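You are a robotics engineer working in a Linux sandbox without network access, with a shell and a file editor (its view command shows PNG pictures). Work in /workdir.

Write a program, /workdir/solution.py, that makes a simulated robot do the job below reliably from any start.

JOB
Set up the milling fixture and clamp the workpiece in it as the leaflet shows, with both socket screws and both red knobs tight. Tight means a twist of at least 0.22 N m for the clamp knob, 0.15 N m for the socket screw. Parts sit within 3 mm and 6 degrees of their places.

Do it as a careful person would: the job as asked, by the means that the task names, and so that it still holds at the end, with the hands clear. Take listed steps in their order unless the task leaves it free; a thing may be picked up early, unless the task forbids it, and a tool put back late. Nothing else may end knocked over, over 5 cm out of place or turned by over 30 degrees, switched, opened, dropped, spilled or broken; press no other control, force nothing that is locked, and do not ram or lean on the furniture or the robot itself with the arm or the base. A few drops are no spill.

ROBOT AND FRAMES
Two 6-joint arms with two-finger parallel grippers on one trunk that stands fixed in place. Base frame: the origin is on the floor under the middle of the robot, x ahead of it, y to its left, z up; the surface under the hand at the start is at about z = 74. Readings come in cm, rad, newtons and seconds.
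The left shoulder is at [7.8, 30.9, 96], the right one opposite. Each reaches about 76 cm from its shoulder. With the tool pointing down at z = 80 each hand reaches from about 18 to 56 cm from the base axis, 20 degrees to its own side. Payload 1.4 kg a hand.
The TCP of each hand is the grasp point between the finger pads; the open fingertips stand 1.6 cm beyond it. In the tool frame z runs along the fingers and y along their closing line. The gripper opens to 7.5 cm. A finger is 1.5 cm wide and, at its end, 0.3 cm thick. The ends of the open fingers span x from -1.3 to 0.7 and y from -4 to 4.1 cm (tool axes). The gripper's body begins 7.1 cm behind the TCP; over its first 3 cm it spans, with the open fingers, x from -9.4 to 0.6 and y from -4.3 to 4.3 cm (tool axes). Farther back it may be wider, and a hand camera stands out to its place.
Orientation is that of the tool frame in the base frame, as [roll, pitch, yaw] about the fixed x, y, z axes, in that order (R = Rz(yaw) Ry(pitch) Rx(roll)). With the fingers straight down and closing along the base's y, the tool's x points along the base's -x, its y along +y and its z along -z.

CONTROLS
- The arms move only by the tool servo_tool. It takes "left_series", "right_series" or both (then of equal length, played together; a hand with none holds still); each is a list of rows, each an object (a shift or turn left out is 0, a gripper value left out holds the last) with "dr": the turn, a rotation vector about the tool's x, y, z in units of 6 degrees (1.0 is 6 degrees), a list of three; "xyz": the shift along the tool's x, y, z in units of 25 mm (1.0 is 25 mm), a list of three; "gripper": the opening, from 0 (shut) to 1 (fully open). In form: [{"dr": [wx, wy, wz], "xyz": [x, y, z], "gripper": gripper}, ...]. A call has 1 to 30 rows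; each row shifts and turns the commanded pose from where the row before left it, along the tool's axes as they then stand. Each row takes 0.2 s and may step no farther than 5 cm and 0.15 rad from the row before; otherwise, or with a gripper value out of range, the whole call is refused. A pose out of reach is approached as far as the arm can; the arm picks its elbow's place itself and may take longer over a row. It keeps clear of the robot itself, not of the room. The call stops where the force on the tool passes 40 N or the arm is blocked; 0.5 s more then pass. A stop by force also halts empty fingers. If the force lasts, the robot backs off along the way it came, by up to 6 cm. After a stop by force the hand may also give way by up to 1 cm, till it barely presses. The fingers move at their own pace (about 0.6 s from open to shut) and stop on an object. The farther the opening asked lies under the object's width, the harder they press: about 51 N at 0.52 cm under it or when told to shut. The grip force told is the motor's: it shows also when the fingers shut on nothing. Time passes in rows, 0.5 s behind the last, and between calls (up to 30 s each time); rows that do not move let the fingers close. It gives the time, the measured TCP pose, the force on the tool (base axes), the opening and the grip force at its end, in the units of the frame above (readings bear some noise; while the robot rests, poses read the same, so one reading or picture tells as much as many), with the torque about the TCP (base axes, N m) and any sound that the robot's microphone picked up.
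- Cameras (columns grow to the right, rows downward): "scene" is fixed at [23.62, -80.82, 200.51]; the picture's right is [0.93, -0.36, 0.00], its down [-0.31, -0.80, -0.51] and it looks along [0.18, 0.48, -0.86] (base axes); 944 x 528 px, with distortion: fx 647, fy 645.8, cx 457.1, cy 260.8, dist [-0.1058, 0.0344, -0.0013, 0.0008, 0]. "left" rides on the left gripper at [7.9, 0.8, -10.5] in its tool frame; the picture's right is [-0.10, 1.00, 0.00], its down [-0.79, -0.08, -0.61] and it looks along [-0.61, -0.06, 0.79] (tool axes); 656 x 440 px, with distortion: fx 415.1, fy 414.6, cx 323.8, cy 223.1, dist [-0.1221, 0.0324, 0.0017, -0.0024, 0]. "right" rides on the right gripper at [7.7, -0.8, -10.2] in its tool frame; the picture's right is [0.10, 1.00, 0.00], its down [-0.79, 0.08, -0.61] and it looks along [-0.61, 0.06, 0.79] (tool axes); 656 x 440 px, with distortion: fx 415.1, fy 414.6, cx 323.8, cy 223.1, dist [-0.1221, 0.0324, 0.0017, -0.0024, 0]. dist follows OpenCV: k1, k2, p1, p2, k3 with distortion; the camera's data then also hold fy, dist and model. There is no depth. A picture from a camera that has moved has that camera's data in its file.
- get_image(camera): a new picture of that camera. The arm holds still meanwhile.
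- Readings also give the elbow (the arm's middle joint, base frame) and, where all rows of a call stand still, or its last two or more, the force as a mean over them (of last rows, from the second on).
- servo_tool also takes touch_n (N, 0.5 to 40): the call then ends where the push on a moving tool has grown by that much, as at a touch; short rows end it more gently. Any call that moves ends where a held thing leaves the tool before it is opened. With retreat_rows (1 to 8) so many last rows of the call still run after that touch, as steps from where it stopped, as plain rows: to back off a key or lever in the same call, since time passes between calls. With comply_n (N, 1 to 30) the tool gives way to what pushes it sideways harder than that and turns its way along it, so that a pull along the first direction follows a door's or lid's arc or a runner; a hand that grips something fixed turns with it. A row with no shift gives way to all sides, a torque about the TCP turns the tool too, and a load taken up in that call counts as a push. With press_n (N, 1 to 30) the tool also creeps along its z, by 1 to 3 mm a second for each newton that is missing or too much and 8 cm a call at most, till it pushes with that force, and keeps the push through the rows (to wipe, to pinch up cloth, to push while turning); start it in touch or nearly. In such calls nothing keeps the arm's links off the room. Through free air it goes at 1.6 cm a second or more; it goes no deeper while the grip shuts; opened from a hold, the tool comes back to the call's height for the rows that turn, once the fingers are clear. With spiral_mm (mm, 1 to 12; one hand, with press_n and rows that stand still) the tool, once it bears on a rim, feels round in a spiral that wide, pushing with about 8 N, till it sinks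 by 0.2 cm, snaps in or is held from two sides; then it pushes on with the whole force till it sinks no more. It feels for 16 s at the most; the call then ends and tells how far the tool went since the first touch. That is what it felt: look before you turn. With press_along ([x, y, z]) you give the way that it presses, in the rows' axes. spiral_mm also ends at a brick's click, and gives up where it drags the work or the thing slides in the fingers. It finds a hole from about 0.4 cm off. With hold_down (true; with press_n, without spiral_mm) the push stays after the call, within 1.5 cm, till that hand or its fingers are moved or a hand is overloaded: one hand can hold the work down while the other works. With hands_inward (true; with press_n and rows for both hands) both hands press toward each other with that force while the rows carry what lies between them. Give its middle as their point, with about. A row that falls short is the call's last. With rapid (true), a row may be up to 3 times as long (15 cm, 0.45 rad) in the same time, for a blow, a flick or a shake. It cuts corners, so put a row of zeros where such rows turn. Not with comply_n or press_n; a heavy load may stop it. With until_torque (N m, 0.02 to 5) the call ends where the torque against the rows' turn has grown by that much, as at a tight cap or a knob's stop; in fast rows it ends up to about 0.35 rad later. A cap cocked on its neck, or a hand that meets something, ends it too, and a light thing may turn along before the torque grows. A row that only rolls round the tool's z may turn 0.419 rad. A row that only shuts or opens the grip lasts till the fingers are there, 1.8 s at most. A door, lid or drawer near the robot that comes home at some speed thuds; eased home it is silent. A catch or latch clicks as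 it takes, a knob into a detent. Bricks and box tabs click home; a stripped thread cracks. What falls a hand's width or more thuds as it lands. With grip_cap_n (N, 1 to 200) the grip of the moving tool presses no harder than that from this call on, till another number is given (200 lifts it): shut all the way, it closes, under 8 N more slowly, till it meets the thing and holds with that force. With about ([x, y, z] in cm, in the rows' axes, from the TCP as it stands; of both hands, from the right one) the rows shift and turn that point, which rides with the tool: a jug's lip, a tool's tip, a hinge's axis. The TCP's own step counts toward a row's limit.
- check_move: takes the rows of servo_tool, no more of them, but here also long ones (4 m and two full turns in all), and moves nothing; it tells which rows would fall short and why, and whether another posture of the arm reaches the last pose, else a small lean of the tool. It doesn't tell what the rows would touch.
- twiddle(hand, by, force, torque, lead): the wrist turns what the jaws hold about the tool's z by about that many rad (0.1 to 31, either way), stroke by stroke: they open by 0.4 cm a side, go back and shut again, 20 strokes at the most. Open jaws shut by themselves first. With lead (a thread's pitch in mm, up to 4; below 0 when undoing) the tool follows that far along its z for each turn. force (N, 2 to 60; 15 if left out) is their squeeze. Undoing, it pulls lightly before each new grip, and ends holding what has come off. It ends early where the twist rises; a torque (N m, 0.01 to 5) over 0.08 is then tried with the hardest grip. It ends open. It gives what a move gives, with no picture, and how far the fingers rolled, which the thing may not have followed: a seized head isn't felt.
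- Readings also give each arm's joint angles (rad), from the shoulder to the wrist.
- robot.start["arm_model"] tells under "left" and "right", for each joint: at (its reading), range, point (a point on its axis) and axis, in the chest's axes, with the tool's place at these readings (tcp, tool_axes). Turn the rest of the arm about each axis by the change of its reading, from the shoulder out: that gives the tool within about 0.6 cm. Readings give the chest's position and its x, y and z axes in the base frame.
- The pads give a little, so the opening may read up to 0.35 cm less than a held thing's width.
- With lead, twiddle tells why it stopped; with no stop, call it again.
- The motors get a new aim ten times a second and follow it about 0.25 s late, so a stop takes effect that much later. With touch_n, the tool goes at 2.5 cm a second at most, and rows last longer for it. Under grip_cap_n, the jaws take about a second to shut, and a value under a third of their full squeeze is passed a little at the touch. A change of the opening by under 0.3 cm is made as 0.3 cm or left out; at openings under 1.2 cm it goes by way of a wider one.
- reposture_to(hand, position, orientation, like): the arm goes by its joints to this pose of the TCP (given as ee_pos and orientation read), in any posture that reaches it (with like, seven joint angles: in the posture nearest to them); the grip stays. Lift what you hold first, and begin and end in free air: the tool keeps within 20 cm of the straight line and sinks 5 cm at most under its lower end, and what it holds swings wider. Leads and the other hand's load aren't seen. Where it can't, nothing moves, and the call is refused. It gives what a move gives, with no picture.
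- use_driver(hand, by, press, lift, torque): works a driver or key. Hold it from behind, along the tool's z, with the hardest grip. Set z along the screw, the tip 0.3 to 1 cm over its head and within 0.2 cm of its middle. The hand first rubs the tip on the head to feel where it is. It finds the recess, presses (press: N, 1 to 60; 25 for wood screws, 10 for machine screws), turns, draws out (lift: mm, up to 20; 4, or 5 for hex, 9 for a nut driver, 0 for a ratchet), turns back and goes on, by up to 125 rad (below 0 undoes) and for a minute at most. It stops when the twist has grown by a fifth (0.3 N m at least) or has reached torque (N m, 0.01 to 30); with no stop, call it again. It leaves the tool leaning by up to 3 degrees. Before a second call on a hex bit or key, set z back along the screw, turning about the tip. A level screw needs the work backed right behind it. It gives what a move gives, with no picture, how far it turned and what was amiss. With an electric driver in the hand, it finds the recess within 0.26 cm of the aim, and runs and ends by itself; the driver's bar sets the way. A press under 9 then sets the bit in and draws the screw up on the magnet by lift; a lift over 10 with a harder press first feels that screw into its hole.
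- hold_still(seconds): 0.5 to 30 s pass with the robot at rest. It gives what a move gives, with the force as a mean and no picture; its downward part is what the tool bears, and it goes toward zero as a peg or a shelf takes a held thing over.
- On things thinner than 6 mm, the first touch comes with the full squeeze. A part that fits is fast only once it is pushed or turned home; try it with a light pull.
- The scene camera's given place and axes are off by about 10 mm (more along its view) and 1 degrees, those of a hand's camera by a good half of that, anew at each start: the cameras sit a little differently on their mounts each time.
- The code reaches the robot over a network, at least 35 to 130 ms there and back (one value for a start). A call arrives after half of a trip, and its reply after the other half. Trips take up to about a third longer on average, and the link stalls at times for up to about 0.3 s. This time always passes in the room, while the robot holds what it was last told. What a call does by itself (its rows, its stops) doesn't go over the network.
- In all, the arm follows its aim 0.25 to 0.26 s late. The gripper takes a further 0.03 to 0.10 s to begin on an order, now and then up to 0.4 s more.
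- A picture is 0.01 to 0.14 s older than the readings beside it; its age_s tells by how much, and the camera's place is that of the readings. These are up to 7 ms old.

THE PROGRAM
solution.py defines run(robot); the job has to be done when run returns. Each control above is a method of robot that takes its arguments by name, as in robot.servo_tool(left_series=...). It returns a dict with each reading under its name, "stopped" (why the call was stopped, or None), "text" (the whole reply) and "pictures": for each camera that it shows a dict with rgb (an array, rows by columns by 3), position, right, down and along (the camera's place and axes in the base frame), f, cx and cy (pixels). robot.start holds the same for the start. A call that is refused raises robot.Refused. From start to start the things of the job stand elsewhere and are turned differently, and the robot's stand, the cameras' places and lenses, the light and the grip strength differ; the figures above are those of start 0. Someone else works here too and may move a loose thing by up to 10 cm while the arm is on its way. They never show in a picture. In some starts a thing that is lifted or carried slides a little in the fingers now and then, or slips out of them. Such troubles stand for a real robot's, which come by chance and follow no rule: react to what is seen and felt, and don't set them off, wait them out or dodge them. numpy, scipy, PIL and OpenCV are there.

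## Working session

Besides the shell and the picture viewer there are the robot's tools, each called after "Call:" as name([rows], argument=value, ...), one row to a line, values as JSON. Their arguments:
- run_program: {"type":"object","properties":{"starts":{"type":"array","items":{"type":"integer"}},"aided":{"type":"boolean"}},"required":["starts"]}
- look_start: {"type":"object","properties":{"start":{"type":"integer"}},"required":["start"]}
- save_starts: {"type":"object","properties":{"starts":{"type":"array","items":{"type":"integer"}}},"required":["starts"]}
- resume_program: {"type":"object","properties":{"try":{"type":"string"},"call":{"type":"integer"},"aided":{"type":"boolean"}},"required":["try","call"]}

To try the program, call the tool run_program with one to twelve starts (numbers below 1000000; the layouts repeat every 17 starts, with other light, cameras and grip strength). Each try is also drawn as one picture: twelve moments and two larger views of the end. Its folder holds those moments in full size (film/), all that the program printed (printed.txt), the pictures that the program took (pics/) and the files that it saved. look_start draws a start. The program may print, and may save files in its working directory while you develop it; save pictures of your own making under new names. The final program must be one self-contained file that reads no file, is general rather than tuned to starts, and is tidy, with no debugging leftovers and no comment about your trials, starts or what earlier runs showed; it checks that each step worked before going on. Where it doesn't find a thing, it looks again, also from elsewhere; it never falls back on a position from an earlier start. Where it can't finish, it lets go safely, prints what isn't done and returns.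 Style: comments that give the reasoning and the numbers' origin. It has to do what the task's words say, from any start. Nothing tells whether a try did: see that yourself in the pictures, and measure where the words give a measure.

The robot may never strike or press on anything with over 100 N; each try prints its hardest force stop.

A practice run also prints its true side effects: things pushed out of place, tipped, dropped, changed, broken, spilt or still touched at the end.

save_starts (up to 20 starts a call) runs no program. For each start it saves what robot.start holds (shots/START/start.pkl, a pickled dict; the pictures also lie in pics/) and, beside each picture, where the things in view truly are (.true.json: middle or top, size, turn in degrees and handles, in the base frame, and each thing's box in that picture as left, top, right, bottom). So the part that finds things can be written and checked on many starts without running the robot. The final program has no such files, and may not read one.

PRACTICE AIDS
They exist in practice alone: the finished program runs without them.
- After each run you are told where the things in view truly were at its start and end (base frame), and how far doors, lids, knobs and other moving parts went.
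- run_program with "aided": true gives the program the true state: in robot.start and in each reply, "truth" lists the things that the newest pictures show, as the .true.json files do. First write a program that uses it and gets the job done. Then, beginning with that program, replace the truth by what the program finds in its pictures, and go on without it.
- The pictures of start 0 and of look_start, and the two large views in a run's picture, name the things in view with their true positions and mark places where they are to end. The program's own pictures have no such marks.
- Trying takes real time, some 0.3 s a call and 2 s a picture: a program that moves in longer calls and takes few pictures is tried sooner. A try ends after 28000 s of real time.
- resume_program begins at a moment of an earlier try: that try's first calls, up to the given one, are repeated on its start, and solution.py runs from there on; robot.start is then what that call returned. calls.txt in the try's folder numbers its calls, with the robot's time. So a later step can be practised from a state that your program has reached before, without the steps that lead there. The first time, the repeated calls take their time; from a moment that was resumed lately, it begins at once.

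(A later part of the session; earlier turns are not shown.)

```bash
cd /workdir; cat dev/src/70_plan.py dev/src/72_grips.py dev/src/75_cell.py
```

```text
# --------------------------------------------------------------------------- keeping clear

def arm_balls(arm, q, hand):
    """Middles and radii of balls that fill the hand and the arm, for joint angles q (n x 6)."""
    joints = apply(arm.stand, arm.chain.joints(q))
    share = np.array([0, .25, .5, .75, 1])[:, None]
    forearm = joints[:, 1:2] * (1 - share) + joints[:, 2:3] * share
    return (np.concatenate([apply(arm.tool(q), hand[:, :3]), forearm], 1),
            np.r_[hand[:, 3], [5.] * len(share)])


def clearance(X, radii, things, floor=TABLE, enough=3.):
    """The least room (cm, up to `enough`) that each set of balls X (n x m x 3) has."""
    room = np.minimum((X[..., 2] - radii).min(1) - floor, enough)
    reach = radii + enough
    low, high = (X - reach[:, None]).min((0, 1)), (X + reach[:, None]).max((0, 1))
    under = X[..., 2] - reach
    for thing in things:
        points = apply(thing.T, thing.shape.points)
        a, b = points.min(0), points.max(0)
        if (a < high).all() and (b > low).all():
            i, j = np.nonzero((under < b[2]) & (abs(X[..., 0] - (a[0] + b[0]) / 2) < reach + (b[0] - a[0]) / 2)
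                              & (abs(X[..., 1] - (a[1] + b[1]) / 2) < reach + (b[1] - a[1]) / 2))
            np.minimum.at(room, i, thing.distance(X[i, j]) - radii[j])
    return room


def route(arm, start, goal, room_at, margin=1.5):
    """Joint angles from start to goal: up, across no higher than need be, and down; or None.

    `room_at(q)` gives the clearance. Near the two ends the way may be as tight as they are.
    """
    span = max(abs(goal - start).max() / .1, norm(arm.tool(goal)[:3, 3] - arm.tool(start)[:3, 3]) / 1.5)
    share = np.linspace(0, 1, int(span) + 2)
    level_way = start + share[:, None] * (goal - start)
    ends = room_at(level_way[[0, -1]]) - .1
    needed = np.minimum(margin, np.minimum(ends[0] + .4 * share * span, ends[1] + .4 * (1 - share) * span))
    rises = np.r_[np.arange(-9, 12, 1.5), 12:31:3]
    grid = arm.chain.raised(level_way[:, None], rises)
    free = room_at(grid.reshape(-1, 6)).reshape(grid.shape[:2]) >= needed[:, None]
    free &= (arm.slack(grid) > .03) | (rises >= 0)
    # The cheapest chain of free cells; within a column it may climb while the cells are free.
    cost, came = np.where(rises == 0, 0, np.inf), []
    for column in free:
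        stretch = np.where(column, np.cumsum(~column), np.nan)
        total = np.where(stretch[:, None] == stretch, cost + .3 * abs(rises[:, None] - rises), np.inf)
        cost = total.min(1) + .5 * rises
        came.append(total.argmin(1))
    chain = [list(rises).index(0)]
    if np.isinf(cost[chain[0]]):
        return None
    for before in came[::-1]:
        chain.insert(0, before[chain[0]])
    height = arm.tool(level_way)[:, 2, 3]
    z = height + np.maximum(rises[chain[:-1]], rises[chain[1:]])
    z = np.minimum(np.maximum.accumulate(z), np.maximum.accumulate(z[::-1])[::-1])     # no dips
    way = arm.chain.raised(level_way, z - height)
    up, down = (arm.chain.raised(level_way[k], np.linspace(0, z[k] - height[k], int((z[k] - height[k]) / 1.5) + 2))
                for k in (0, -1))
    if ((room_at(way) < needed - .3).any() or arm.slack(way).min() < min(arm.slack(level_way).min(), .02) - .005
            or any(room_at(leg).min() < min(end, margin) - .15 for leg, end in zip((up, down), ends))):
        return None
    return np.vstack([up[1:], thinned(way), down[::-1][1:]])


def thinned(path, tolerance=.006):
    """The path without the points that lie about on the way between their neighbours."""
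    if len(path) < 3:
        return path[1:]
    off = abs(path - np.linspace(path[0], path[-1], len(path))).max(1)
    worst = off.argmax()
    if off[worst] < tolerance:
        return path[-1:]
    return np.vstack([thinned(path[:worst + 1], tolerance), thinned(path[worst:], tolerance)])


# --------------------------------------------------------------------------- ways to hold a part

class Grips:
    """Ways to pinch a shape across one width: tool poses in the shape's frame, and their costs.

    The pads close along the y axis of `frame` and touch the shape within the ranges `x` and
    `z` there. The wider the touch is spread, the better the grip resists twisting.
    """

    def __init__(self, shape, width, x, z, frame=np.eye(4), grams=0, extra=0):
        self.shape, self.width = shape, width
        touch = corners(np.linspace(*x, int((x[1] - x[0]) / .2) + 1), [0], np.linspace(*z, 13))
        anchors = corners(np.linspace(*x, int((x[1] - x[0]) / 1.6) // 2 * 2 + 3)[1:-1], [0], [max(np.mean(z), z[1] - .8)])
        steepest = 180 if len(shape.rests) > 1 and shape.folds in (0, 6) else 66
        R = turn(1, rad(np.arange(-steepest, min(steepest + 1, 180), 6.))) @ DOWN
        if shape.folds == 1:
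            R = np.concatenate([R, turn(2, np.pi) @ R])
        # The anchor lies on the finger's last 1.3 cm.
        spots = corners((-.5, -.25, 0, .25, .5) if x[1] - x[0] < 1 else (-.4, 0, .4), [0], (1.45, 1.3, 1.1, .9, .6, .3))
        poses = (pose(anchors[:, None, None], R[:, None]) @ pose(-spots)).reshape(-1, 4, 4)
        on = apply(inv(poses), touch)
        inside = np.min([1.6 - on[..., 2], on[..., 2] + 1, FINGER_EDGE - on[..., 0], (on[..., 0] - on[..., 2] + 2.3) * .7], 0)
        weight = np.clip(inside / .3, 0, 1) + 1e-6
        middle = weight @ touch / weight.sum(1)[:, None]
        spread = np.sqrt((weight * norm(touch - middle[:, None]) ** 2).sum(1) / weight.sum(1))
        hanging = abs(middle[:, 0])
        cost = extra + (.5 + (.03 + grams / 1500) * hanging) / (spread + .05) + 1 - np.minimum(weight.sum(1) / 12, 1)
        good = (spread > .09) & (weight.sum(1) > 3)
        self.poses, self.costs = frame @ poses[good], cost[good]


ACROSS = turn(2, np.pi / 2)
ALL_GRIPS = [*(Grips(shape, 1.6, (0, 0), (1.2, 2.4)) for shape in (BUTTON, PIN, BALL)),
             Grips(POST, 1.6, (0, 0), (1.2, 4.2)), Grips(PIN, 1, (0, 0), (2.4, 3.4), extra=2),
             Grips(SCREW, 1.3, (0, 0), (2.2, 3)), Grips(WASHER, 2.2, (0, 0), (0, .8)),
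             Grips(KNOB, 3.2, (-.8, .8), (1.2, 2.2)), Grips(STRAP, 2.4, (-4.1, 3.1), (0, 1.2)),
             Grips(BLOCK, 2.4, (-3, 3), (0, 1.6)), Grips(BLOCK, 6, (-1.2, 1.2), (0, 1.6), pose(R=ACROSS)),
             Grips(WORKPIECE, 5.6, (-5.6, 5.6), (0, 1.8), grams=280),
             # What lies across the arm's way can be taken by its two ends.
             *(Grips(shape, shape.height, (-.2, .2), (-.25, .25), pose(shape.middle, shape.rests[1].T @ ACROSS), extra=1)
               for shape in (SCREW, BUTTON, PIN, POST, BALL))]
GRIPS = {shape: [grips for grips in ALL_GRIPS if grips.shape is shape] for shape in EXPECTED}


def twins(shape, T):
    """The poses that look like T. For a round thing that lies, the two with its y axis level."""
    if shape.folds or abs(T[2, 2]) > .9:
        count = shape.folds or 24
        return T @ pose(R=turn(2, np.arange(count) * 2 * np.pi / count))
    return T @ pose(R=turn(2, np.arctan2(T[2, 1], T[2, 0]) + np.array([0, np.pi])))


def cramp(arm, tools, balls, things):
    """The cost of too little room. The fingertips may come close to what lies flat under them."""
    X, radii = arm_balls(arm, arm.angles(tools), balls)
    tips = np.r_[balls[:, 2] > .9, np.zeros(len(radii) - len(balls), bool)]
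    body = clearance(X[:, ~tips], radii[~tips], things, TABLE, 1.)
    under = clearance(X[:, tips], radii[tips], things, TABLE, .4)
    beside = clearance(X[:, tips] + .3 * EZ, radii[tips], things, TABLE, .7)
    room = np.minimum(body + .15, beside + .3)
    return np.where((np.minimum(body, under) > .04) & (beside > .12), 1.5 * (1 / np.maximum(room, .1) - 1) + .05 / np.maximum(under, .04), np.inf)


def stances(arm, grips, T, gape, things, rises):
    """For each grip, the least cost of holding the part at T, and the twin of T that has it.

    The hand must have room there and `rises` over it, with the fingers up to `gape` wider
    than the part. The cost is infinite where it hasn't, and grows near limits and obstacles.
    Without `things` only the table counts, which is much quicker.
    """
    copies = twins(grips.shape, T)
    tools = copies[:, None] @ grips.poses
    balls = hand_balls(min(grips.width + gape, FULL_OPENING), grips.width)
    upward = tools[:1 if abs(T[2, 2]) > .9 else None, :, 2]
    low = (upward[..., :3] @ balls[:, :3].T - balls[:, 3]).min(-1) + upward[..., 3] - TABLE
    cost = np.full(tools.shape[:2], np.inf)
    twin, grip = np.nonzero((abs(tools[..., 2, 1]) < .21) & (low > .04))
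    slack = np.min([arm.slack(arm.angles(shifted(tools[twin, grip], rise * EZ))) for rise in rises], 0)
    cost[twin, grip] = np.where(slack > .04, .12 / np.maximum(slack, .04), np.inf)
    # From less than 28 degrees above, the camera tells distances poorly.
    cost += (np.maximum(.47 - tools[..., 2, :3] @ unit(arm.eye[:3, 3] - 1.3 * EZ), 0) / .2) ** 2
    if things is None:
        cost += .05 / np.clip(low, .04, .4)
        return cost.min(0), copies[cost.argmin(0)]
    # Clearance takes the longest to work out: each grip's twins are tried best first, till one has room.
    best, chosen, every = np.full(cost.shape[1], np.inf), np.zeros(cost.shape[1], int), np.arange(cost.shape[1])
    for twin in cost.argsort(0):
        grip = np.nonzero(cost[twin, every] < best - .5)[0]
        if len(grip):
            twin = twin[grip]
            total = cost[twin, grip] + np.max([cramp(arm, shifted(tools[twin, grip], rise * EZ), balls, things)
                                               for rise in rises], 0)
            better = total < best[grip]
            best[grip[better]], chosen[grip[better]] = total[better], twin[better]
    return best, copies[chosen]


class Seat(Thing):
    """A part's place. Coming down, the part meets its guide at the height `entry`; a threaded
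    one comes to rest at `start`, and is screwed down from there."""

    def __init__(self, shape, place, z, entry, start=None, yaw=0):
        super().__init__(shape, pose(level(place, z), turn(2, rad(yaw))))
        self.entry, self.start = entry, z if start is None else start
        self.part = None

    def at(self, z):
        return shifted(self.T, EZ * (z - self.T[2, 3]))


def leaflet_steps():
    """The places, in the leaflet's order.

    The collars stand 1.2 cm high and carry the workpiece (1.8 cm), on which the straps
    (1.2 cm) and then the washers (0.8 cm) lie.
    """
    pegs = lambda shape, holes: [Seat(shape, hole, -1.2, 0) for hole in holes]
    return [[Seat(BLOCK, TAPPED_HOLES.mean(0), 0, 0, yaw=90)],
            [Seat(SCREW, hole, -.6, 1.6, start=0) for hole in TAPPED_HOLES],
            pegs(PIN, PIN_HOLES) + pegs(BUTTON, BUTTON_HOLES),
            pegs(BALL, BALL_HOLES) + pegs(POST, POST_HOLES),
            [Seat(WORKPIECE, (0, 0), 1.2, 2.7, yaw=90)],
            [Seat(STRAP, stud, 3, STUD_TOP, yaw=-90 * np.sign(stud[1])) for stud in STUDS],
            [Seat(WASHER, stud, 4.2, STUD_TOP) for stud in STUDS],
            [Seat(KNOB, stud, 5, STUD_TOP, start=STUD_TOP) for stud in STUDS]]


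# --------------------------------------------------------------------------- the two arms at the table

class Cell:
    """The arms and what is known of their surroundings; moves them and takes pictures."""

    def __init__(self, robot):
        self.robot = robot
        self.random = np.random.default_rng(0)
        self.arms = [Arm(robot, side) for side in ("right", "left")]
        self.calibration = Calibration(self.arms)
        self.lens = {arm.side: View(arm, robot.start["pictures"][arm.side]) for arm in self.arms}
        self.plate = Thing(PLATE, pose())
        self.studs = [Thing(STUD, pose(level(place))) for place in STUDS]
        self.things = [self.plate, *self.studs]
        self.surveyed = False
        self.working = None                 # the arm that is out over the table

    def other(self, arm):
        return self.arms[arm is self.arms[0]]

    def obstacles(self, arm, without=()):
        things = self.things if self.surveyed else [Thing(UNSEEN, arm.stand)]
        return [Thing(TRUNK, arm.stand)] + [thing for thing in things if thing not in without and thing is not arm.held]

    def body(self, arm):
        """An arm as an obstacle for the other one."""
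        middles = np.linspace(*apply(arm.stand, arm.chain.joints(arm.q))[1:3], 4)
        pieces = [block("black", *zip(p - 5, p + 5)) for p in middles]
        return [Thing(Shape("arm", pieces), pose()), Thing(HAND, arm.tool())]

    def room(self, arm, q, opening=None, without=()):
        """Clearance of the arm, with what it holds, at joint angles q (n x 6)."""
        balls = hand_balls(arm.opening if opening is None else opening)
        if arm.held:
            balls = np.vstack([balls, np.pad(apply(arm.grasp, arm.held.shape.skin), ((0, 0), (0, 1)))])
        return clearance(*arm_balls(arm, q, balls), self.obstacles(arm, without) + self.body(self.other(arm)))

    def travel(self, arm, goal, without=()):
        room_at = lambda q: self.room(arm, q, without=without)
        way = route(arm, arm.goal, goal, room_at)
        for _ in range(40 if way is None else 0):
            via = arm.chain.raised((arm.goal + goal) / 2 + self.random.normal(0, .35, 6), 8.)
            if arm.slack(via) > .1 and room_at(via[None])[0] > 2:
                legs = [route(arm, *ends, room_at) for ends in ((arm.goal, via), (via, goal))]
                if all(leg is not None for leg in legs):
                    way = np.vstack(legs)
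                    break
        if way is None:
            raise Trouble("no free way for the arm")
        if arm.follow(way):
            raise Trouble("the arm was stopped on its way")
        arm.resync()

    def park(self, arm):
        """Put the hand beside the robot, where it is in nobody's way."""
        heading = 1.15 * arm.out
        place = arm.chain.base + 27 * np.array([np.cos(heading), np.sin(heading), 0]) + 4 * EZ
        self.travel(arm, arm.chain.angles(pose(place, attitude(heading, 0))))

    def go(self, arm, goal, without=()):
        """Travel, after the other arm has made room."""
        if self.working is not arm:
            if self.working:
                self.park(self.working)
            self.working = arm
        self.travel(arm, goal, without)

    def approach(self, arm, T):
        """Travel to just over a pose, since quick moves overshoot by a centimetre, and come down slowly."""
        self.go(arm, arm.chain.raised(arm.angles(T), 1.8))
        return arm.settle(T, T[:3, 3], 0, 1)

    def viewpoints(self, arm, targets, distances, tilts, count=1500):
        """Random safe joint angles from which the camera faces one of the targets."""
        between = lambda low, high: self.random.uniform(low, high, count)
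        target = targets[self.random.integers(len(targets), size=count)]
        outward = target - apply(arm.stand, [arm.chain.base])
        R = attitude(np.arctan2(outward[:, 1], outward[:, 0]) + between(-.9, .9), between(*tilts), between(-1.3, 1.3))
        # The fingers cover the picture's lower half, so the target is put into the upper one.
        sight = unit(np.c_[between(-.25, .25), between(-.35, -.05), np.ones(count)]) * between(*distances)[:, None]
        sight = apply(arm.eye, sight)
        q = arm.angles(pose(target - (R @ sight[..., None])[..., 0], R))
        q = q[(arm.slack(q) > .1) & (q[:, 2] > .35)]
        things = self.obstacles(arm)
        return q[clearance(*arm_balls(arm, q, hand_balls(arm.opening)), things, TABLE + 5) > 2] if len(q) else q

    def sees(self, arm, q, X):
        """Which points the camera would have in its picture, beside the fingers (n x m)."""
        lens = self.lens[arm.side]
        lens.opening = arm.opening
        return sample(lens.free(25), lens.pixels(apply(inv(arm.tool(q) @ arm.eye), X)), cv2.INTER_NEAREST) > 0

    def tour(self, arm, stops):
        """Take a picture at each of the joint angles, always going to the nearest next."""
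        stops, views = list(stops), []
        while stops:
            self.go(arm, stops.pop(int(np.argmin([abs(q - arm.goal).max() for q in stops]))))
            views.append(arm.look())
        return views

    def overview(self, arm, spots, times, distances):
        """Pictures that show each of the spots several times, as far as the arm can see them."""
        spots = spots[norm(spots - apply(arm.stand, [arm.chain.base])) < 84]
        if not len(spots):
            return []
        q = self.viewpoints(arm, spots, distances, (-.6, .3), 4000)
        sight = (arm.tool(q) @ arm.eye)[:, None, :3, 3] - spots
        shown = self.sees(arm, q, spots) & (norm(sight) < distances[1] + 10) & (unit(sight)[..., 2] > .6)
        wanted, stops = np.full(len(spots), times), []
        while len(q) and (shown @ wanted).max() > min(5, len(spots) / 10):
            best = (shown @ wanted).argmax()
            stops.append(q[best])
            wanted = np.maximum(wanted - shown[best], 0)
            shown[abs(q - q[best]).max(1) < .25] = False
        return self.tour(arm, stops)

    def learn_from(self, view):
        """Add a picture to the calibration, if the plate is found in it by its holes."""
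        camera = match_holes(view)
        if camera is not None:
            camera, information, good, share = fit_camera(view, camera, PLATE_EDGES, (6, 6, 5, 4, 3, 3, 2, 2, 2), 1.8)
            if good > 90 and share > .55:
                self.calibration.add(view, camera, information)
                return True
        return False

    def calibrate(self, arm, wanted=12):
        """Look at the plate from postures as different as can be."""
        edges = PLATE_EDGES[::4, :3]
        for _ in range(3):
            known = [arm.true(links) for links, _, _ in self.calibration.sights[arm.side]]
            missing = max(wanted - len(known), 8 - sum(q[1:4].sum() < 3.1 for q in known))
            if missing <= 0:
                return
            q = self.viewpoints(arm, level(HOLES[2:6]), (20, 38), (-.2, .8), 5000)
            q = q[self.sees(arm, q, edges).mean(1) > .7]
            stops = []
            for _ in range(missing):
                stops.append(q[norm(q[:, None] - np.array(known + stops + [arm.goal])).min(1).argmax()])
            for view in self.tour(arm, stops):
                self.learn_from(view)
            self.calibration.solve()
        if len(self.calibration.sights[arm.side]) < wanted // 2:
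            raise Trouble("the plate can't be seen well enough")

    def get_bearings(self):
        """Take the overview and calibrate both arms; gives the overview's pictures."""
        for arm in sorted(self.arms, key=lambda arm: -arm.out * arm.tool()[1, 3]):
            arm.grip(FULL_OPENING)
            self.park(arm)
        views = []
        for arm in self.arms:
            half = apply(arm.stand, corners(np.arange(22, 82, 3), arm.out * np.arange(-6, 72, 3), [74]))
            own = self.overview(arm, half, 2, (28, 46))
            self.calibration.tips[arm.side] = fingertip_pixels(own)
            if not sum(self.learn_from(view) for view in own) + len(views):
                raise Trouble("the plate isn't found")
            self.calibration.solve()
            self.calibrate(arm)
            arm.table = table_colour(own)
            views += own
        return views

    def search(self, middle, radius):
        """Look round a place for the things that are missing."""
        steps = np.arange(-radius, radius + 1, 2.5)
        spots = level(middle[:2], TABLE) + corners(steps, steps, [0])
        spots = spots[(norm(spots[:, :2] - middle[:2]) < radius + 1) & (abs(spots[:, :2] - TABLE_MIDDLE) < TABLE_HALF).all(1)]
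        away = [norm(spots - apply(arm.stand, [arm.chain.base])) - 10 * (arm is self.working) for arm in self.arms]
        views = []
        for arm, own in sorted(zip(self.arms, (away[0] <= away[1], away[0] > away[1])), key=lambda x: x[0] is not self.working):
            if own.any():
                arm.grip(FULL_OPENING)
                views += self.overview(arm, spots[own], 3, (20, 34))
        low, high = spots.min(0)[:2] - 2, spots.max(0)[:2] + 2
        self.things += survey(views, self.things, (low + high) / 2, (high - low) / 2)
        KEEP('search', (self, views, (low + high) / 2, (high - low) / 2))
```

```bash
cd /workdir; cat dev/src/78_moves.py dev/src/80_hands.py dev/src/85_turn.py dev/src/90_job.py
```

```text
# --------------------------------------------------------------------------- planning a part's way to its seat

TAKE_GAPE, LEAVE_GAPE = 1.4, .7     # how much wider than the part the fingers are, coming and going
HOVER = 3.5                         # the hand looks at a part from this far over its grip
RELAY_COST = 6.


class Stop:
    """A pose in which a part may be taken or left, with the cost of each arm's grips there."""

    def __init__(self, cell, shape, T, thing=None, seat=None):
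        self.cell, self.shape, self.T, self.thing, self.seat = cell, shape, T, thing, seat
        self.rate(bool(thing or seat))

    def rate(self, exactly, without=()):
        gape, rises = (LEAVE_GAPE, (0, (self.seat.entry - self.T[2, 3] + 1) / 2, self.seat.entry - self.T[2, 3] + 1)) \
            if self.seat else (TAKE_GAPE, (0, HOVER))
        rated = [stances(arm, grips, self.T, gape, self.cell.obstacles(arm, (self.thing, *without)) if exactly else None, rises)
                 for arm in self.cell.arms for grips in GRIPS[self.shape]]
        self.costs, self.twins = map(np.concatenate, zip(*rated))
        self.exact = exactly


class Move:
    """One arm takes a thing with one grip, and brings it to a stop."""

    def __init__(self, cell, source, index, target, cost):
        self.thing, self.seat, self.cost = source.thing, target.seat, cost
        self.start, self.end = source.twins[index], target.twins[index]
        for self.arm, grips in itertools.product(cell.arms, GRIPS[source.shape]):
            if index < len(grips.poses):
                self.width, self.grip = grips.width, grips.poses[index]
                return
            index -= len(grips.poses)


def free_spots(cell, shape, without):
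    """Roomy places on the table: one handy for each arm, and two for both."""
    spots = corners(np.arange(-16, 18.), np.arange(-50, 51.), [TABLE + .5])
    room = np.min([thing.distance(spots) for thing in cell.obstacles(cell.arms[0], without)], 0) - shape.radius
    awkward = [abs(norm((spots - apply(arm.stand, [arm.chain.base]))[:, :2]) - 39) for arm in cell.arms]
    chosen = []
    for bother in (*awkward, np.maximum(*awkward), np.maximum(*awkward)):
        rating = np.where(room > 1, np.minimum(room, 5) - .25 * np.maximum(bother, 3), -np.inf)
        chosen.append(level(spots[rating.argmax(), :2], TABLE))
        room[norm(spots - chosen[-1]) < 5] = 0
    return chosen


def plan(cell, seat, loose):
    """The first move of the cheapest way to get one of the loose things to a seat, or None.

    Where no single grip suits both ends, the part is put down in between, up to three times:
    for the other arm, or to be turned. Those stops are rated roughly until a plan uses them.
    """
    shape = seat.shape
    own = np.concatenate([grips.costs for _ in cell.arms for grips in GRIPS[shape]])
    goal = Stop(cell, shape, seat.at(seat.start), seat=seat)
    sources, relays = [Stop(cell, shape, thing.T, thing) for thing in loose], []
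    if min((source.costs + own + goal.costs).min() for source in sources) > RELAY_COST + 7:
        relays = [Stop(cell, shape, shape.resting(R, spot)) for spot in free_spots(cell, shape, ())
                  for R in shape.attitudes(15)]
    stops = [goal] + relays
    # A part on a narrow foot is easily knocked over.
    toll = np.array([0] + [RELAY_COST + 3 * (stop.T[2, 2] > .9 and shape.pieces[0].half[0] < .6) + 5 * (shape is SCREW and stop.T[2, 2] > .9)
                           for stop in relays])
    while True:
        costs = np.array([stop.costs for stop in stops])
        onward, after = np.r_[0, np.full(len(relays), np.inf)], np.zeros(len(stops), int)
        for _ in range(4):
            leave = costs + (toll + onward)[:, None]        # the cost from leaving it there with each grip
            where, rest = leave.argmin(0), leave.min(0) + own
            grip = (costs + rest).argmin(1)
            onward[1:], after[1:] = (costs + rest).min(1)[1:], where[grip][1:]
        source = min(sources, key=lambda source: (source.costs + rest).min())
        index = (source.costs + rest).argmin()
        if np.isinf(cost := source.costs[index] + rest[index]):
            return None
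        chain = [where[index]]
        while chain[-1] and len(chain) < 5:
            chain.append(after[chain[-1]])
        rough = [stops[k] for k in chain if not stops[k].exact]
        if not rough:
            move = Move(cell, source, index, stops[chain[0]], cost)
            move.relays = len(chain) - 1
            return move
        for stop in rough:
            stop.rate(True, [source.thing])


# --------------------------------------------------------------------------- taking and placing parts

def nearest_twin(shape, T, like):
    """Of the poses that look like T, the one that is turned least from `like`."""
    if shape.folds:
        copies = twins(shape, T)
        return copies[(copies[:, :3, :3] * like[:3, :3]).sum((1, 2)).argmax()]
    axis = np.cross(like[:3, 2], T[:3, 2])
    return pose(T[:3, 3], rot(unit(axis) * np.arctan2(norm(axis), like[:3, 2] @ T[:3, 2])) @ like[:3, :3])


def levelled(thing):
    """The thing's pose, turned about its middle into the nearest way in which it can rest."""
    R = thing.T[:3, :3]
    if thing.shape.folds:
        up = max((rest[2] for rest in thing.shape.rests), key=lambda up: up @ R[2])
    else:
        height = min((rest[2, 2] for rest in thing.shape.rests), key=lambda z: abs(z - R[2, 2]))
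        up = np.r_[unit(R[2, :2]) * np.sqrt(max(1 - height ** 2, 0)), height]
    axis = np.cross(R @ up, EZ)
    return about(thing.middle, rot(unit(axis) * np.arcsin(min(norm(axis), 1)))) @ thing.T


class Hands(Cell):
    """Takes loose parts and puts them down or into their seats."""

    def __init__(self, robot):
        super().__init__(robot)
        self.marks = list(self.studs)       # the things whose places are exact

    def others(self, thing):
        return [other for other in self.things if other is not thing]

    def take(self, move):
        """Pick the move's thing up; False where it lies otherwise than the plan assumed."""
        arm, thing, shape = move.arm, move.thing, move.thing.shape
        arm.grip(move.width + TAKE_GAPE)
        trim = self.approach(arm, shifted(move.start @ move.grip, HOVER * EZ))
        view = arm.look()
        others = self.others(thing)
        fits = recognise(view, shape, thing.middle, 2, support(thing.middle, others), others)
        quality, seen = fits[0]
        LOG('take', shape.name, arm.side, f'cost {move.cost:.1f} r{move.relays} lean {np.degrees(np.arccos(-arm.tool()[2,2])):.0f}', 'q', np.array([f[0] for f in fits[:3]]), 'off', seen.middle - thing.middle, view=view, things=[seen])
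        if quality < (.33 if shape.colour == "steel" else .45):
            self.things.remove(thing)
            self.search(thing.middle, 11)
            return False
        thing.T = levelled(seen)
        start = nearest_twin(shape, thing.T, move.start)
        off = gap(start, move.start)
        if norm(off[:3]) > 1 or norm(off[3:]) > .2:
            return False
        T = start @ move.grip
        tips = apply(T, [[0, 0, 1.3]])[0]
        trim = arm.settle(shifted(T, (HOVER - .7) * EZ), tips + (HOVER - .7) * EZ, .15, 4, trim)
        arm.sink(T, trim)
        miss = gap(inv(T) @ arm.tool(), np.eye(4))
        arm.grip(0)
        LOG('  grip miss', miss[:3], 'opening', arm.opening)
        if not move.width - .5 < arm.opening < move.width + .45:
            arm.grip(move.width + TAKE_GAPE)
            self.rise(arm, HOVER)
            return False
        arm.held, arm.width = thing, move.width
        arm.grasp = inv(nudged(np.eye(4), miss * [1, 0, 1, 0, 1, 0])) @ inv(move.grip)
        self.rise(arm, HOVER)
        return True

    def rise(self, arm, height):
        path = arm.line(shifted(arm.tool(arm.goal), height * EZ))
        if arm.slack(path).min() < .02:
            path = arm.chain.raised(arm.goal, np.linspace(0, height, 5)[1:])
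        arm.follow(path)
        arm.resync()

    def inspect(self, arm, seat=None):
        """Look at the part in the hand and, over a seat, at the plate."""
        view, thing = arm.look(), arm.held
        thing.T = view.tool @ arm.grasp
        share, grasp = fit_in_hand(view, thing.shape, arm.grasp, in_front(view, thing, self.things))
        change = gap(grasp, arm.grasp) * [1, 1, 1, 57, 57, 57]
        if share > .4:
            arm.grasp = grasp
        before = thing.T = view.tool @ arm.grasp
        fit = (0, 0)
        if seat:
            fit = register(view, self.marks, [other for other in self.others(self.plate) if other not in self.marks], seat.at(seat.entry)[:3, 3])
            thing.T = view.tool @ arm.grasp
        LOG(f'  hand {share:.2f}', change[[0, 2, 4]], f'reg {fit[0]} {fit[1]:.2f}', thing.T[:3, 3] - before[:3, 3], 'at', thing.T[:3, 3] - seat.at(seat.entry)[:3, 3] if seat else '', view=view, things=[thing] + (self.marks if seat else []))
        return view

    def let_go(self, arm, height):
        arm.held = None
        arm.grip(arm.width + LEAVE_GAPE)
        self.rise(arm, height)

    def lay_down(self, move):
        arm, thing = move.arm, move.thing
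        trim = self.approach(arm, shifted(move.end @ inv(arm.grasp), EZ))
        self.inspect(arm)
        end = nearest_twin(thing.shape, move.end, thing.T)
        T = end @ inv(arm.grasp)
        arm.sink(shifted(T, -.25 * EZ), arm.settle(shifted(T, .8 * EZ), end[:3, 3] + EZ, .2, 2, trim))
        thing.T = arm.tool() @ arm.grasp
        LOG('  laid', gap(thing.T, end))
        thing.T = shifted(levelled(thing), EZ * (end[2, 3] - thing.T[2, 3]))
        self.let_go(arm, HOVER)

    def insert(self, move):
        """Bring the held part down into its seat, or to the start of its thread."""
        arm, thing, seat = move.arm, move.thing, move.seat
        lifted = lambda T, z: shifted(T, EZ * (z - T[2, 3]))
        tool_at = lambda z: inv(view.mend) @ lifted(end, z) @ inv(arm.grasp)
        part = lambda: view.mend @ arm.tool() @ arm.grasp
        trim = self.approach(arm, lifted(move.end, seat.entry + .9) @ inv(arm.grasp))
        for attempt in range(5):
            for _ in range(3):
                view = self.inspect(arm, seat)
                end = nearest_twin(thing.shape, seat.T, thing.T)
                off = gap(thing.T, end)
                if norm(off[:2]) < .08 and norm(off[3:]) < .02:
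                    break
                trim = arm.settle(tool_at(seat.entry + .5), lifted(end, seat.entry + .5)[:3, 3], .07, trim=trim)
            arm.sink(tool_at(max(seat.entry - .8, seat.start - .25)), trim, .2)
            for size in (.04, .07, .1, 0):
                LOG('  probe', part()[:3, 3] - seat.at(seat.entry)[:3, 3], arm.force)
                inside = seat.entry == seat.start or part()[2, 3] < seat.entry - .45
                if inside or not size:
                    break
                arm.wiggle(size)
            if inside:
                break
            arm.follow(arm.line(tool_at(seat.entry + 1.2)))
            arm.settle(tool_at(seat.entry + .5), lifted(end, seat.entry + .5)[:3, 3], .15, 2, trim)
        else:
            raise Trouble(f"the {thing.shape.name} won't go in")
        if seat.entry != seat.start:
            arm.sink(tool_at(seat.start - .35), trim)
            for size in (.04, .07, .1, 0):
                LOG('  down', part()[:3, 3] - seat.at(seat.start)[:3, 3], arm.force)
                if part()[2, 3] < seat.start + .25 or not size:
                    break
                arm.wiggle(size)
        thing.T = lifted(end, seat.start)
        return view.mend, trim


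# --------------------------------------------------------------------------- screwing down

PITCH = .125                                # M8
TIGHT = {SCREW: .15, KNOB: .22}             # N m, as the task asks
FINGERTIP_HEIGHT = {SCREW: 2.4, KNOB: 1.}   # on the screw's head but clear of the block; all down the knob's rim
WIDEST = {SCREW: 1.3, KNOB: 3.6}
HEADINGS = rad(np.arange(180, -180, -6))    # clockwise, seen from above


def turning_grip(shape, lean):
    """A tool pose on the part's axis whose lowest finger corner is at the height that suits it."""
    across = np.clip(lean * .7, -.3, .3)
    corner = np.array([.7 if lean >= 0 else -.7, 0, 1.6])
    R = attitude(0, lean)
    T = pose(-R @ [across, 0, 1.2], R)
    return shifted(T, EZ * (FINGERTIP_HEIGHT[shape] - apply(T, [corner])[0, 2]))


def swept(T, tool, angles):
    """A tool pose turned about the upright axis through T."""
    return np.array([about(T[:3, 3], R) for R in turn(2, angles)]) @ tool


def runs(good):
    """The stretches of headings (rad, clockwise) over which `good` holds; it is circular."""
    first = good.argmin()
    order = np.arange(first, first + len(good))
    return [HEADINGS[0] + (HEADINGS[1] - HEADINGS[0]) * np.array(list(run))
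            for ok, run in itertools.groupby(order, lambda k: good[k % len(good)]) if ok]


class Turner(Hands):
    def sweeps(self, arm, thing, tool, drop=0.):
        """The stretches over which the hand can swing round a part, there and `drop` cm lower."""
        balls = hand_balls(WIDEST[thing.shape] + 1, WIDEST[thing.shape] - .4 * (thing.shape is KNOB))
        tools = swept(thing.T, tool, HEADINGS)
        good = np.min([arm.slack(arm.angles(shifted(tools, z * EZ))) for z in (1, -drop)], 0) > .08
        if good.any():
            things = self.obstacles(arm, [thing])
            good[good] = cramp(arm, shifted(tools[good], -drop * EZ), balls, things) < 2.5
        return runs(good)

    def screw_down(self, move, mend, trim):
        arm, thing, seat = move.arm, move.thing, move.seat
        shape = thing.shape
        axis = inv(mend) @ thing.T
        tool = arm.tool(arm.goal)
        own = [run - 2 * np.pi * np.round(run.mean() / 2 / np.pi) for run in self.sweeps(arm, thing, tool)]
        own = [run for run in own if run[0] > -.1 and run[-1] < .1] or [np.array([0., -.2])]
        run = own[0]
        LOG('  first run', np.degrees(run[[0, -1]]))
        path = lambda tool, angles, z: arm.angles(shifted(swept(axis, tool, angles), EZ * np.asarray(z)[..., None]))
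        def stroke(tool, run, z, limit):
            log, base = [], None
            for k in range(0, len(run) - 1, 3):
                part = run[k + 1:k + 4]
                arm.follow(path(tool, part, z + (part - run[0]) * PITCH / 2 / np.pi), trim)
                torque = arm.torque[2] + np.cross(arm.tool()[:3, 3] - axis[:3, 3], arm.force)[2] / 100
                lag = gap(arm.tool(), arm.tool(arm.goal))
                log.append((torque, lag[5] * 57, lag[2], arm.force[2]))
                if torque > limit:
                    break
            LOG('  stroke T', np.array(log)[:, 0], 'lag', np.array(log)[:, 1].round().astype(int), 'dz', np.array(log)[[0, -1], 2], 'F', np.array(log)[[0, -1], 3], 'z', (arm.tool()[2, 3] - tool[2, 3]), arm.opening, DEV['robot'].last['text'][-60:] if 'sound' in DEV['robot'].last['text'] else '')
            return run[0] - part[-1], torque > limit, log
        arm.follow(path(tool, np.linspace(0, run[0], int(abs(run[0]) / .12) + 2)[1:], 0), trim)
        turned, tight, log = stroke(tool, run, 0, 9)
        self.inspect(arm, seat)
        arm.held = None
        arm.grip(WIDEST[shape] + 1)
        drop = seat.start - seat.T[2, 3]
        options = [(run, tool) for lean in rad(np.arange(-30, 43, 6))
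                   for tool in [pose(axis[:3, 3]) @ turning_grip(shape, lean)] for run in self.sweeps(arm, thing, tool, drop)]
        run, tool = max(options, key=lambda x: len(x[0]) * (1 + .01 * x[1][2, 2] ** 2))
        LOG('  run', np.degrees(run[[0, -1]]), 'lean', np.degrees(np.arccos(-tool[2, 2])))
        self.rise(arm, 2.5)
        z = -turned * PITCH / 2 / np.pi
        first = swept(axis, shifted(tool, z * EZ), run[:1])[0]
        trim = self.approach(arm, shifted(first, 1.8 * EZ))
        trim = arm.settle(shifted(first, 1.5 * EZ), axis[:3, 3] + 3 * EZ, .15, 3, trim)
        arm.sink(first, trim)
        logs = []
        for count in range(40):
            miss = gap(inv(arm.tool(arm.goal)) @ arm.tool(), np.eye(4))[:3]
            arm.grip(0)
            LOG('  regrip', miss, arm.opening, f'turns {turned / 6.283:.2f}')
            limit = 9 if not logs else np.max([x[0] for x in logs[0]]) + 1.7 * TIGHT[shape]
            more, tight, log = stroke(tool, run, z, limit if logs else .9)
            logs.append(log)
            turned += more
            z = max(-turned * PITCH / 2 / np.pi, -drop)
            arm.grip(WIDEST[shape] + 1)
            if tight or turned * PITCH / 2 / np.pi > drop + .5:
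                break
            arm.follow(path(tool, run[::-1], np.full(len(run), z)), trim)
            if count % 4 == 0:
                view = arm.look()
                register(view, self.marks, [thing], thing.middle)
                seen = Thing(shape, shifted(thing.T, z * EZ))
                fr = np.zeros((6, 4)); fr[2, 0] = .4; fr[0, 1] = fr[1, 2] = .05; fr[5, 3] = .5
                LOG('  look', refine(view, seen, fr, self.others(thing)), seen.T[:3, 3] - seat.T[:3, 3], z + drop, view=view, things=[seen])
        thing.T = seat.T
        self.rise(arm, 3)
        view = arm.look()
        register(view, self.marks, [thing], thing.middle)
        LOG('  final', tight, f'turns {turned / 6.283:.2f}', view=view, things=[thing])


# --------------------------------------------------------------------------- the job

class Job(Turner):
    def __init__(self, robot):
        super().__init__(robot)
        self.seats = [seat for step in leaflet_steps() for seat in step]

    def loose(self, shape):
        return [thing for thing in self.things if thing.shape is shape and all(seat.part is not thing for seat in self.seats)]

    def look_around(self):
        views = self.get_bearings()
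        KEEP('views', (self, views))
        self.things.append(find_leaflet(views))
        self.things += survey(views, self.things, TABLE_MIDDLE, TABLE_HALF)
        self.surveyed = True

    def fill(self, seat):
        shape = seat.shape
        for attempt in range(12):
            if not self.loose(shape):
                self.search(TABLE_MIDDLE, 70)
            if not self.loose(shape):
                raise Trouble(f"no {shape.name} is found")
            move = plan(self, seat, self.loose(shape))
            if move is None:
                raise Trouble(f"the {shape.name} is out of reach")
            arm = move.arm
            try:
                if not self.take(move):
                    continue
                if not move.seat:
                    self.lay_down(move)
                    continue
                state = self.insert(move)
                if shape in TIGHT:
                    self.screw_down(move, *state)
                else:
                    self.let_go(arm, seat.entry - seat.start + 2)
                    self.check(arm, move.thing, seat)
                seat.part = move.thing
                if shape in (PIN, BUTTON, POST, WORKPIECE):
                    self.marks.append(move.thing)
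                return
            except Dropped as trouble:
                LOG(trouble)
                place = (arm.tool() @ arm.grasp)[:3, 3]
                self.things.remove(arm.held)
                arm.held = None
                self.rise(arm, 3)
                self.search(place, 11)
        raise Trouble(f"the {shape.name} couldn't be fitted")

    def check(self, arm, thing, seat):
        view = arm.look()
        register(view, self.marks, [other for other in self.others(self.plate) if other not in self.marks], thing.middle)
        seen = Thing(thing.shape, thing.T)
        share = refine(view, seen, np.diag([.2, .2, .1 if seat.entry != seat.start else .01, .005, .005, .05 * bool(thing.shape.folds)]), self.others(thing))
        LOG('  check', share, gap(seen.T, thing.T) * [1, 1, 1, 57, 57, 57], view=view, things=[seen])
        if thing.shape in (BLOCK, STRAP):
            thing.T = seen.T
```

```bash
cd /workdir; cat dev/rec.py dev/e6.py dev/lg.sh dev/sheet.py dev/data.py dev/build.sh
```

```text
import pickle, time, os, sys, traceback, io
np.set_printoptions(precision=2, suppress=True, linewidth=200)
class Rec:
    """dev only: logs replies"""
    def __init__(self, robot, first=0):
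        self.r=robot; self.Refused=robot.Refused; self.start=robot.start; self.log=[]; self.last=robot.start; self.first=first; self.pics=0; DEV['robot']=self
    def __getattr__(self, name):
        if name.startswith('__') or name in ('r','log'): raise AttributeError(name)
        def call(**k):
            try: x=getattr(self.r,name)(**k)
            except self.Refused as e:
                self.log.append((name,k,'REFUSED '+str(e))); LOG('REFUSED',name,e); raise
            y={a:b for a,b in x.items() if a!='pictures'}
            y['pictures']={c:{a:b for a,b in p.items() if a!='rgb'} for c,p in (x.get('pictures') or {}).items()}
            self.log.append((name,k,y))
            if 't' in x: self.last=x
            self.reply=x
            if x.get('stopped'): LOG('    STOPPED',x['stopped'])
            return x
        return call
    @property
    def n(self): return self.first+sum(not isinstance(x[2],str) for x in self.log)
    def dump(self):
        pickle.dump((dict(self.start),self.log),open('log.pkl','wb')); open('dev.txt','w').write('\n'.join(DEV['lines'])+'\n')
DEV={'lines':[],'robot':None,'pic':0}
def _names():
    out={}
    for k,v in globals().items():
        if isinstance(v,Shape) or (isinstance(v,type) and v.__module__==Shape.__module__): out[id(v)]=k
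    return out
def dumps(x):
    names=_names(); f=io.BytesIO()
    class P(pickle.Pickler):
        def persistent_id(self,o):
            if isinstance(o,Rec): return 'ROBOT'
            if isinstance(o,View): o.__dict__.pop('image',None); o.__dict__.pop('open',None)
            return names.get(id(o))
    P(f).dump(x); return f.getvalue()
def loads(b,robot=None):
    class U(pickle.Unpickler):
        def persistent_load(self,k): return robot if k=='ROBOT' else globals()[k]
    return U(io.BytesIO(b)).load()
def checkpoint(x,tag=''):
    n=DEV['robot'].n; open(f'ck_{n}.pkl','wb').write(dumps(x)); LOG(f'== ck {n} {tag}')
def LOG(*a,view=None,things=()):
    r=DEV['robot']
    if r is None: return
    line=f"{r.n:4d} {r.last.get('t',0):6.0f} "+' '.join(f'{x:.2f}' if isinstance(x,float) else str(x) for x in a)
    if view is not None:
        DEV['pic']+=1; line+=f" #{DEV['pic']}"
        im=cv2.resize(view.rgb,None,fx=2,fy=2,interpolation=cv2.INTER_CUBIC); im=(255*(im/255.)**.7).astype(np.uint8)
        for t in things:
            for u,v in shown_edges(view,t)[1]*2+.5: im[max(int(v),0):int(v)+2,max(int(u),0):int(u)+2]=(255,0,255)
        u,v=(view.project([things[0].middle])[0]*2).astype(int) if things else view.size
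        u,v=np.clip(u,260,im.shape[1]-260),np.clip(v,220,im.shape[0]-220)
        im=np.ascontiguousarray(im[v-220:v+220,u-260:u+260]); cv2.putText(im,f"#{DEV['pic']}",(5,20),0,.7,(255,255,0),2)
        cv2.imwrite(f"o_{DEV['pic']}.jpg",im[:,:,::-1])
        open(f"v_{DEV['pic']}.pkl",'wb').write(dumps((view,things)))
    DEV['lines'].append(line)
def guarded(robot,f):
    try: f()
    except Exception as e: LOG(traceback.format_exc()[-900:]); print(repr(e))
    finally: robot.dump()
def KEEP(name,x):
    if DEV['robot'] is not None: open(f"{name}_{DEV['robot'].n}.pkl",'wb').write(dumps(x))
def resumed(robot,run,n):
    robot=Rec(robot,n); c=loads(open(f'/workdir/runs/{run}/ck_{n}.pkl','rb').read(),robot); return robot,c
def run(robot):
    robot=Rec(robot)
    def job():
        c=Job(robot); c.look_around()
        for seat in c.seats:
            checkpoint(c,seat.shape.name)
            try: c.fill(seat)
            except Trouble as e:
                LOG('TROUBLE',e); print(e)
                if any(a.held for a in c.arms) or seat.shape not in (SCREW,BALL): return
        checkpoint(c,'end')
    guarded(robot,job)
#!/bin/bash
# dev/lg.sh RUN [from-call] [to-call]
awk -v a=${2:-0} -v b=${3:-99999} '($1+0>=a && $1+0<=b) || $1+0==0' /workdir/runs/$1/dev.txt | sed 's/array//g; s/np.float64//g; s/  */ /g; s/\[ /[/g; s/0\./\./g' | cut -c1-${W:-170}
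import sys,cv2,numpy as np,glob
ims=[]
for a in sys.argv[1:]:
    d,ks=a.split(':'); d=glob.glob(f'/workdir/runs/{d}')[0] if '_' in d else a
    for k in ks.split(','):
        im=cv2.imread(f'{d}/o_{k}.jpg'); cv2.putText(im,d.split('/')[-1],(60,20),0,.6,(0,255,255),1); ims.append(im)
n=3 if len(ims)<10 else 4
while len(ims)%n: ims.append(ims[0]*0)
im=np.vstack([np.hstack(ims[i:i+n]) for i in range(0,len(ims),n)])
if n==4: im=cv2.resize(im,None,fx=.77,fy=.77,interpolation=cv2.INTER_AREA)
cv2.imwrite('/workdir/v/a.png',im)
from replay import *
import json
from sol import *
import sol
np.set_printoptions(precision=2, suppress=True, linewidth=200)
def shot(f):
    j=json.load(open(f[:-4]+'.json')); j['rgb']=cv2.imread(f)[:,:,::-1].copy(); return j
def load(d):
    r=Replay(d); c=Cell(r); V,truth=pickle.load(open(d+'/views.pkl','rb')); views=[]
    for v in V:
        arm=c.arms[v['side']=='left']; w=View(arm,shot(v['file'])); w.links,w.opening=v['links'],v['opening']; w.file=v['file']; views.append(w)
    return c,views,truth
def grid(ims,n):
    ims=list(ims)
    while len(ims)%n: ims.append(ims[0]*0)
    return np.vstack([np.hstack(ims[i:i+n]) for i in range(0,len(ims),n)])
def save(f,im): cv2.imwrite(f,np.clip(im,0,255).astype(np.uint8)[:,:,::-1])
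def calibrated(d):
    """cell with a calibration like the program's (cached), views"""
    c,views,truth=load(d); f=d+'/cal.pkl'
    if os.path.exists(f):
        c.calibration.sights,c.calibration.tips,c.calibration.values=pickle.load(open(f,'rb')); c.calibration.misses(c.calibration.values)
    else:
        for arm in c.arms:
            own=[v for v in views if v.arm is arm]
            if len(own)<8: continue
            c.calibration.tips[arm.side]=fingertip_pixels(own[:13])
            for v in own[:26]:
                if len(c.calibration.sights[arm.side])<13: c.learn_from(v)
            c.calibration.solve()
        pickle.dump((c.calibration.sights,c.calibration.tips,c.calibration.values),open(f,'wb'))
    return c,views
def crop(v,p,half,n=240):
    """upright virtual close-up of point p, +-half cm"""
    C=v.camera; z=unit(p-C[:3,3]); x=np.cross(z,EZ); x=unit(x) if norm(x)>.05 else EY; y=np.cross(z,x)
    g=np.linspace(-half,half,n); X=p+g[None,:,None]*x+g[:,None,None]*y
    U=v.project(X.reshape(-1,3)).reshape(n,n,2).astype(np.float32)
    return cv2.remap(v.rgb,U,None,cv2.INTER_CUBIC)
SH={'rest button':BUTTON,'heel post':POST,'shoulder pin':PIN,'tooling ball':BALL,'socket screw':SCREW,'thick washer':WASHER,'clamp knob':KNOB,'setting block':BLOCK,'aluminum workpiece':WORKPIECE,'strap clamp':STRAP,'plug block':PLUG_BLOCK,'key block':KEY_BLOCK,'yellow hex key':KEY}
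def true_things(s):
    from truth import truth
    out=[]
    for t in truth(s):
        if t['name'] not in SH: continue
        sh=SH[t['name']]; R=turn(2,rad(t['yaw']+180*(sh is STRAP)))@turn(1,rad(t['tilt']))
        out.append(Thing(sh,pose(t['c']-R@sh.middle,R)))
    return out
def overlay(v,camera,things,p,half,n=240,gamma=.7,others=()):
    z=unit(p-camera[:3,3]); x=np.cross(z,EZ); x=unit(x) if norm(x)>.05 else EY; y=np.cross(z,x)
    g=np.linspace(-half,half,n); X=p+g[None,:,None]*x+g[:,None,None]*y
    U=v.pixels(apply(inv(camera),X.reshape(-1,3))).reshape(n,n,2).astype(np.float32)
    im=(255*(cv2.remap(v.rgb,U,None,cv2.INTER_CUBIC)/255.)**gamma).astype(np.uint8)
    for t in things:
        X=shown_edges(v,t,others)[0]-camera[:3,3]; X=X/(X@z)[:,None]*norm(p-camera[:3,3])
        for a,b in np.c_[X@x,X@y]: 
            i,j=int(round((b/half+1)*(n-1)/2)),int(round((a/half+1)*(n-1)/2))
            if 0<=i<n-1 and 0<=j<n-1: im[i:i+2,j:j+2]=(255,0,255)
    return im
def ck(run,n):
    return loads(open(f'/workdir/runs/{run}/ck_{n}.pkl','rb').read())
def vw(run,k):
    return loads(open(f'/workdir/runs/{run}/v_{k}.pkl','rb').read())
def drawn(view,things,extra=None,txt='',size=(260,220)):
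    im=cv2.resize(view.rgb,None,fx=2,fy=2,interpolation=cv2.INTER_CUBIC); im=(255*(im/255.)**.7).astype(np.uint8)
    for t in things:
        for u,v in shown_edges(view,t)[1]*2+.5: im[max(int(v),0):int(v)+2,max(int(u),0):int(u)+2]=(255,0,255)
    if extra is not None:
        for u,v in view.project(extra[view.shows(extra)])*2+.5: im[max(int(v),0):int(v)+2,max(int(u),0):int(u)+2]=(0,255,0)
    u,v=(view.project([things[0].middle])[0]*2).astype(int); a,b=size
    u,v=np.clip(u,a,im.shape[1]-a),np.clip(v,b,im.shape[0]-b)
    im=np.ascontiguousarray(im[v-b:v+b,u-a:u+a]); cv2.putText(im,txt,(5,20),0,.6,(255,255,0),2); return im
#!/bin/bash
cd /workdir; cat dev/src/*.py "$@" > solution.py; cat dev/src/*.py dev/rec.py > dev/sol.py; python3 -m py_compile solution.py
```

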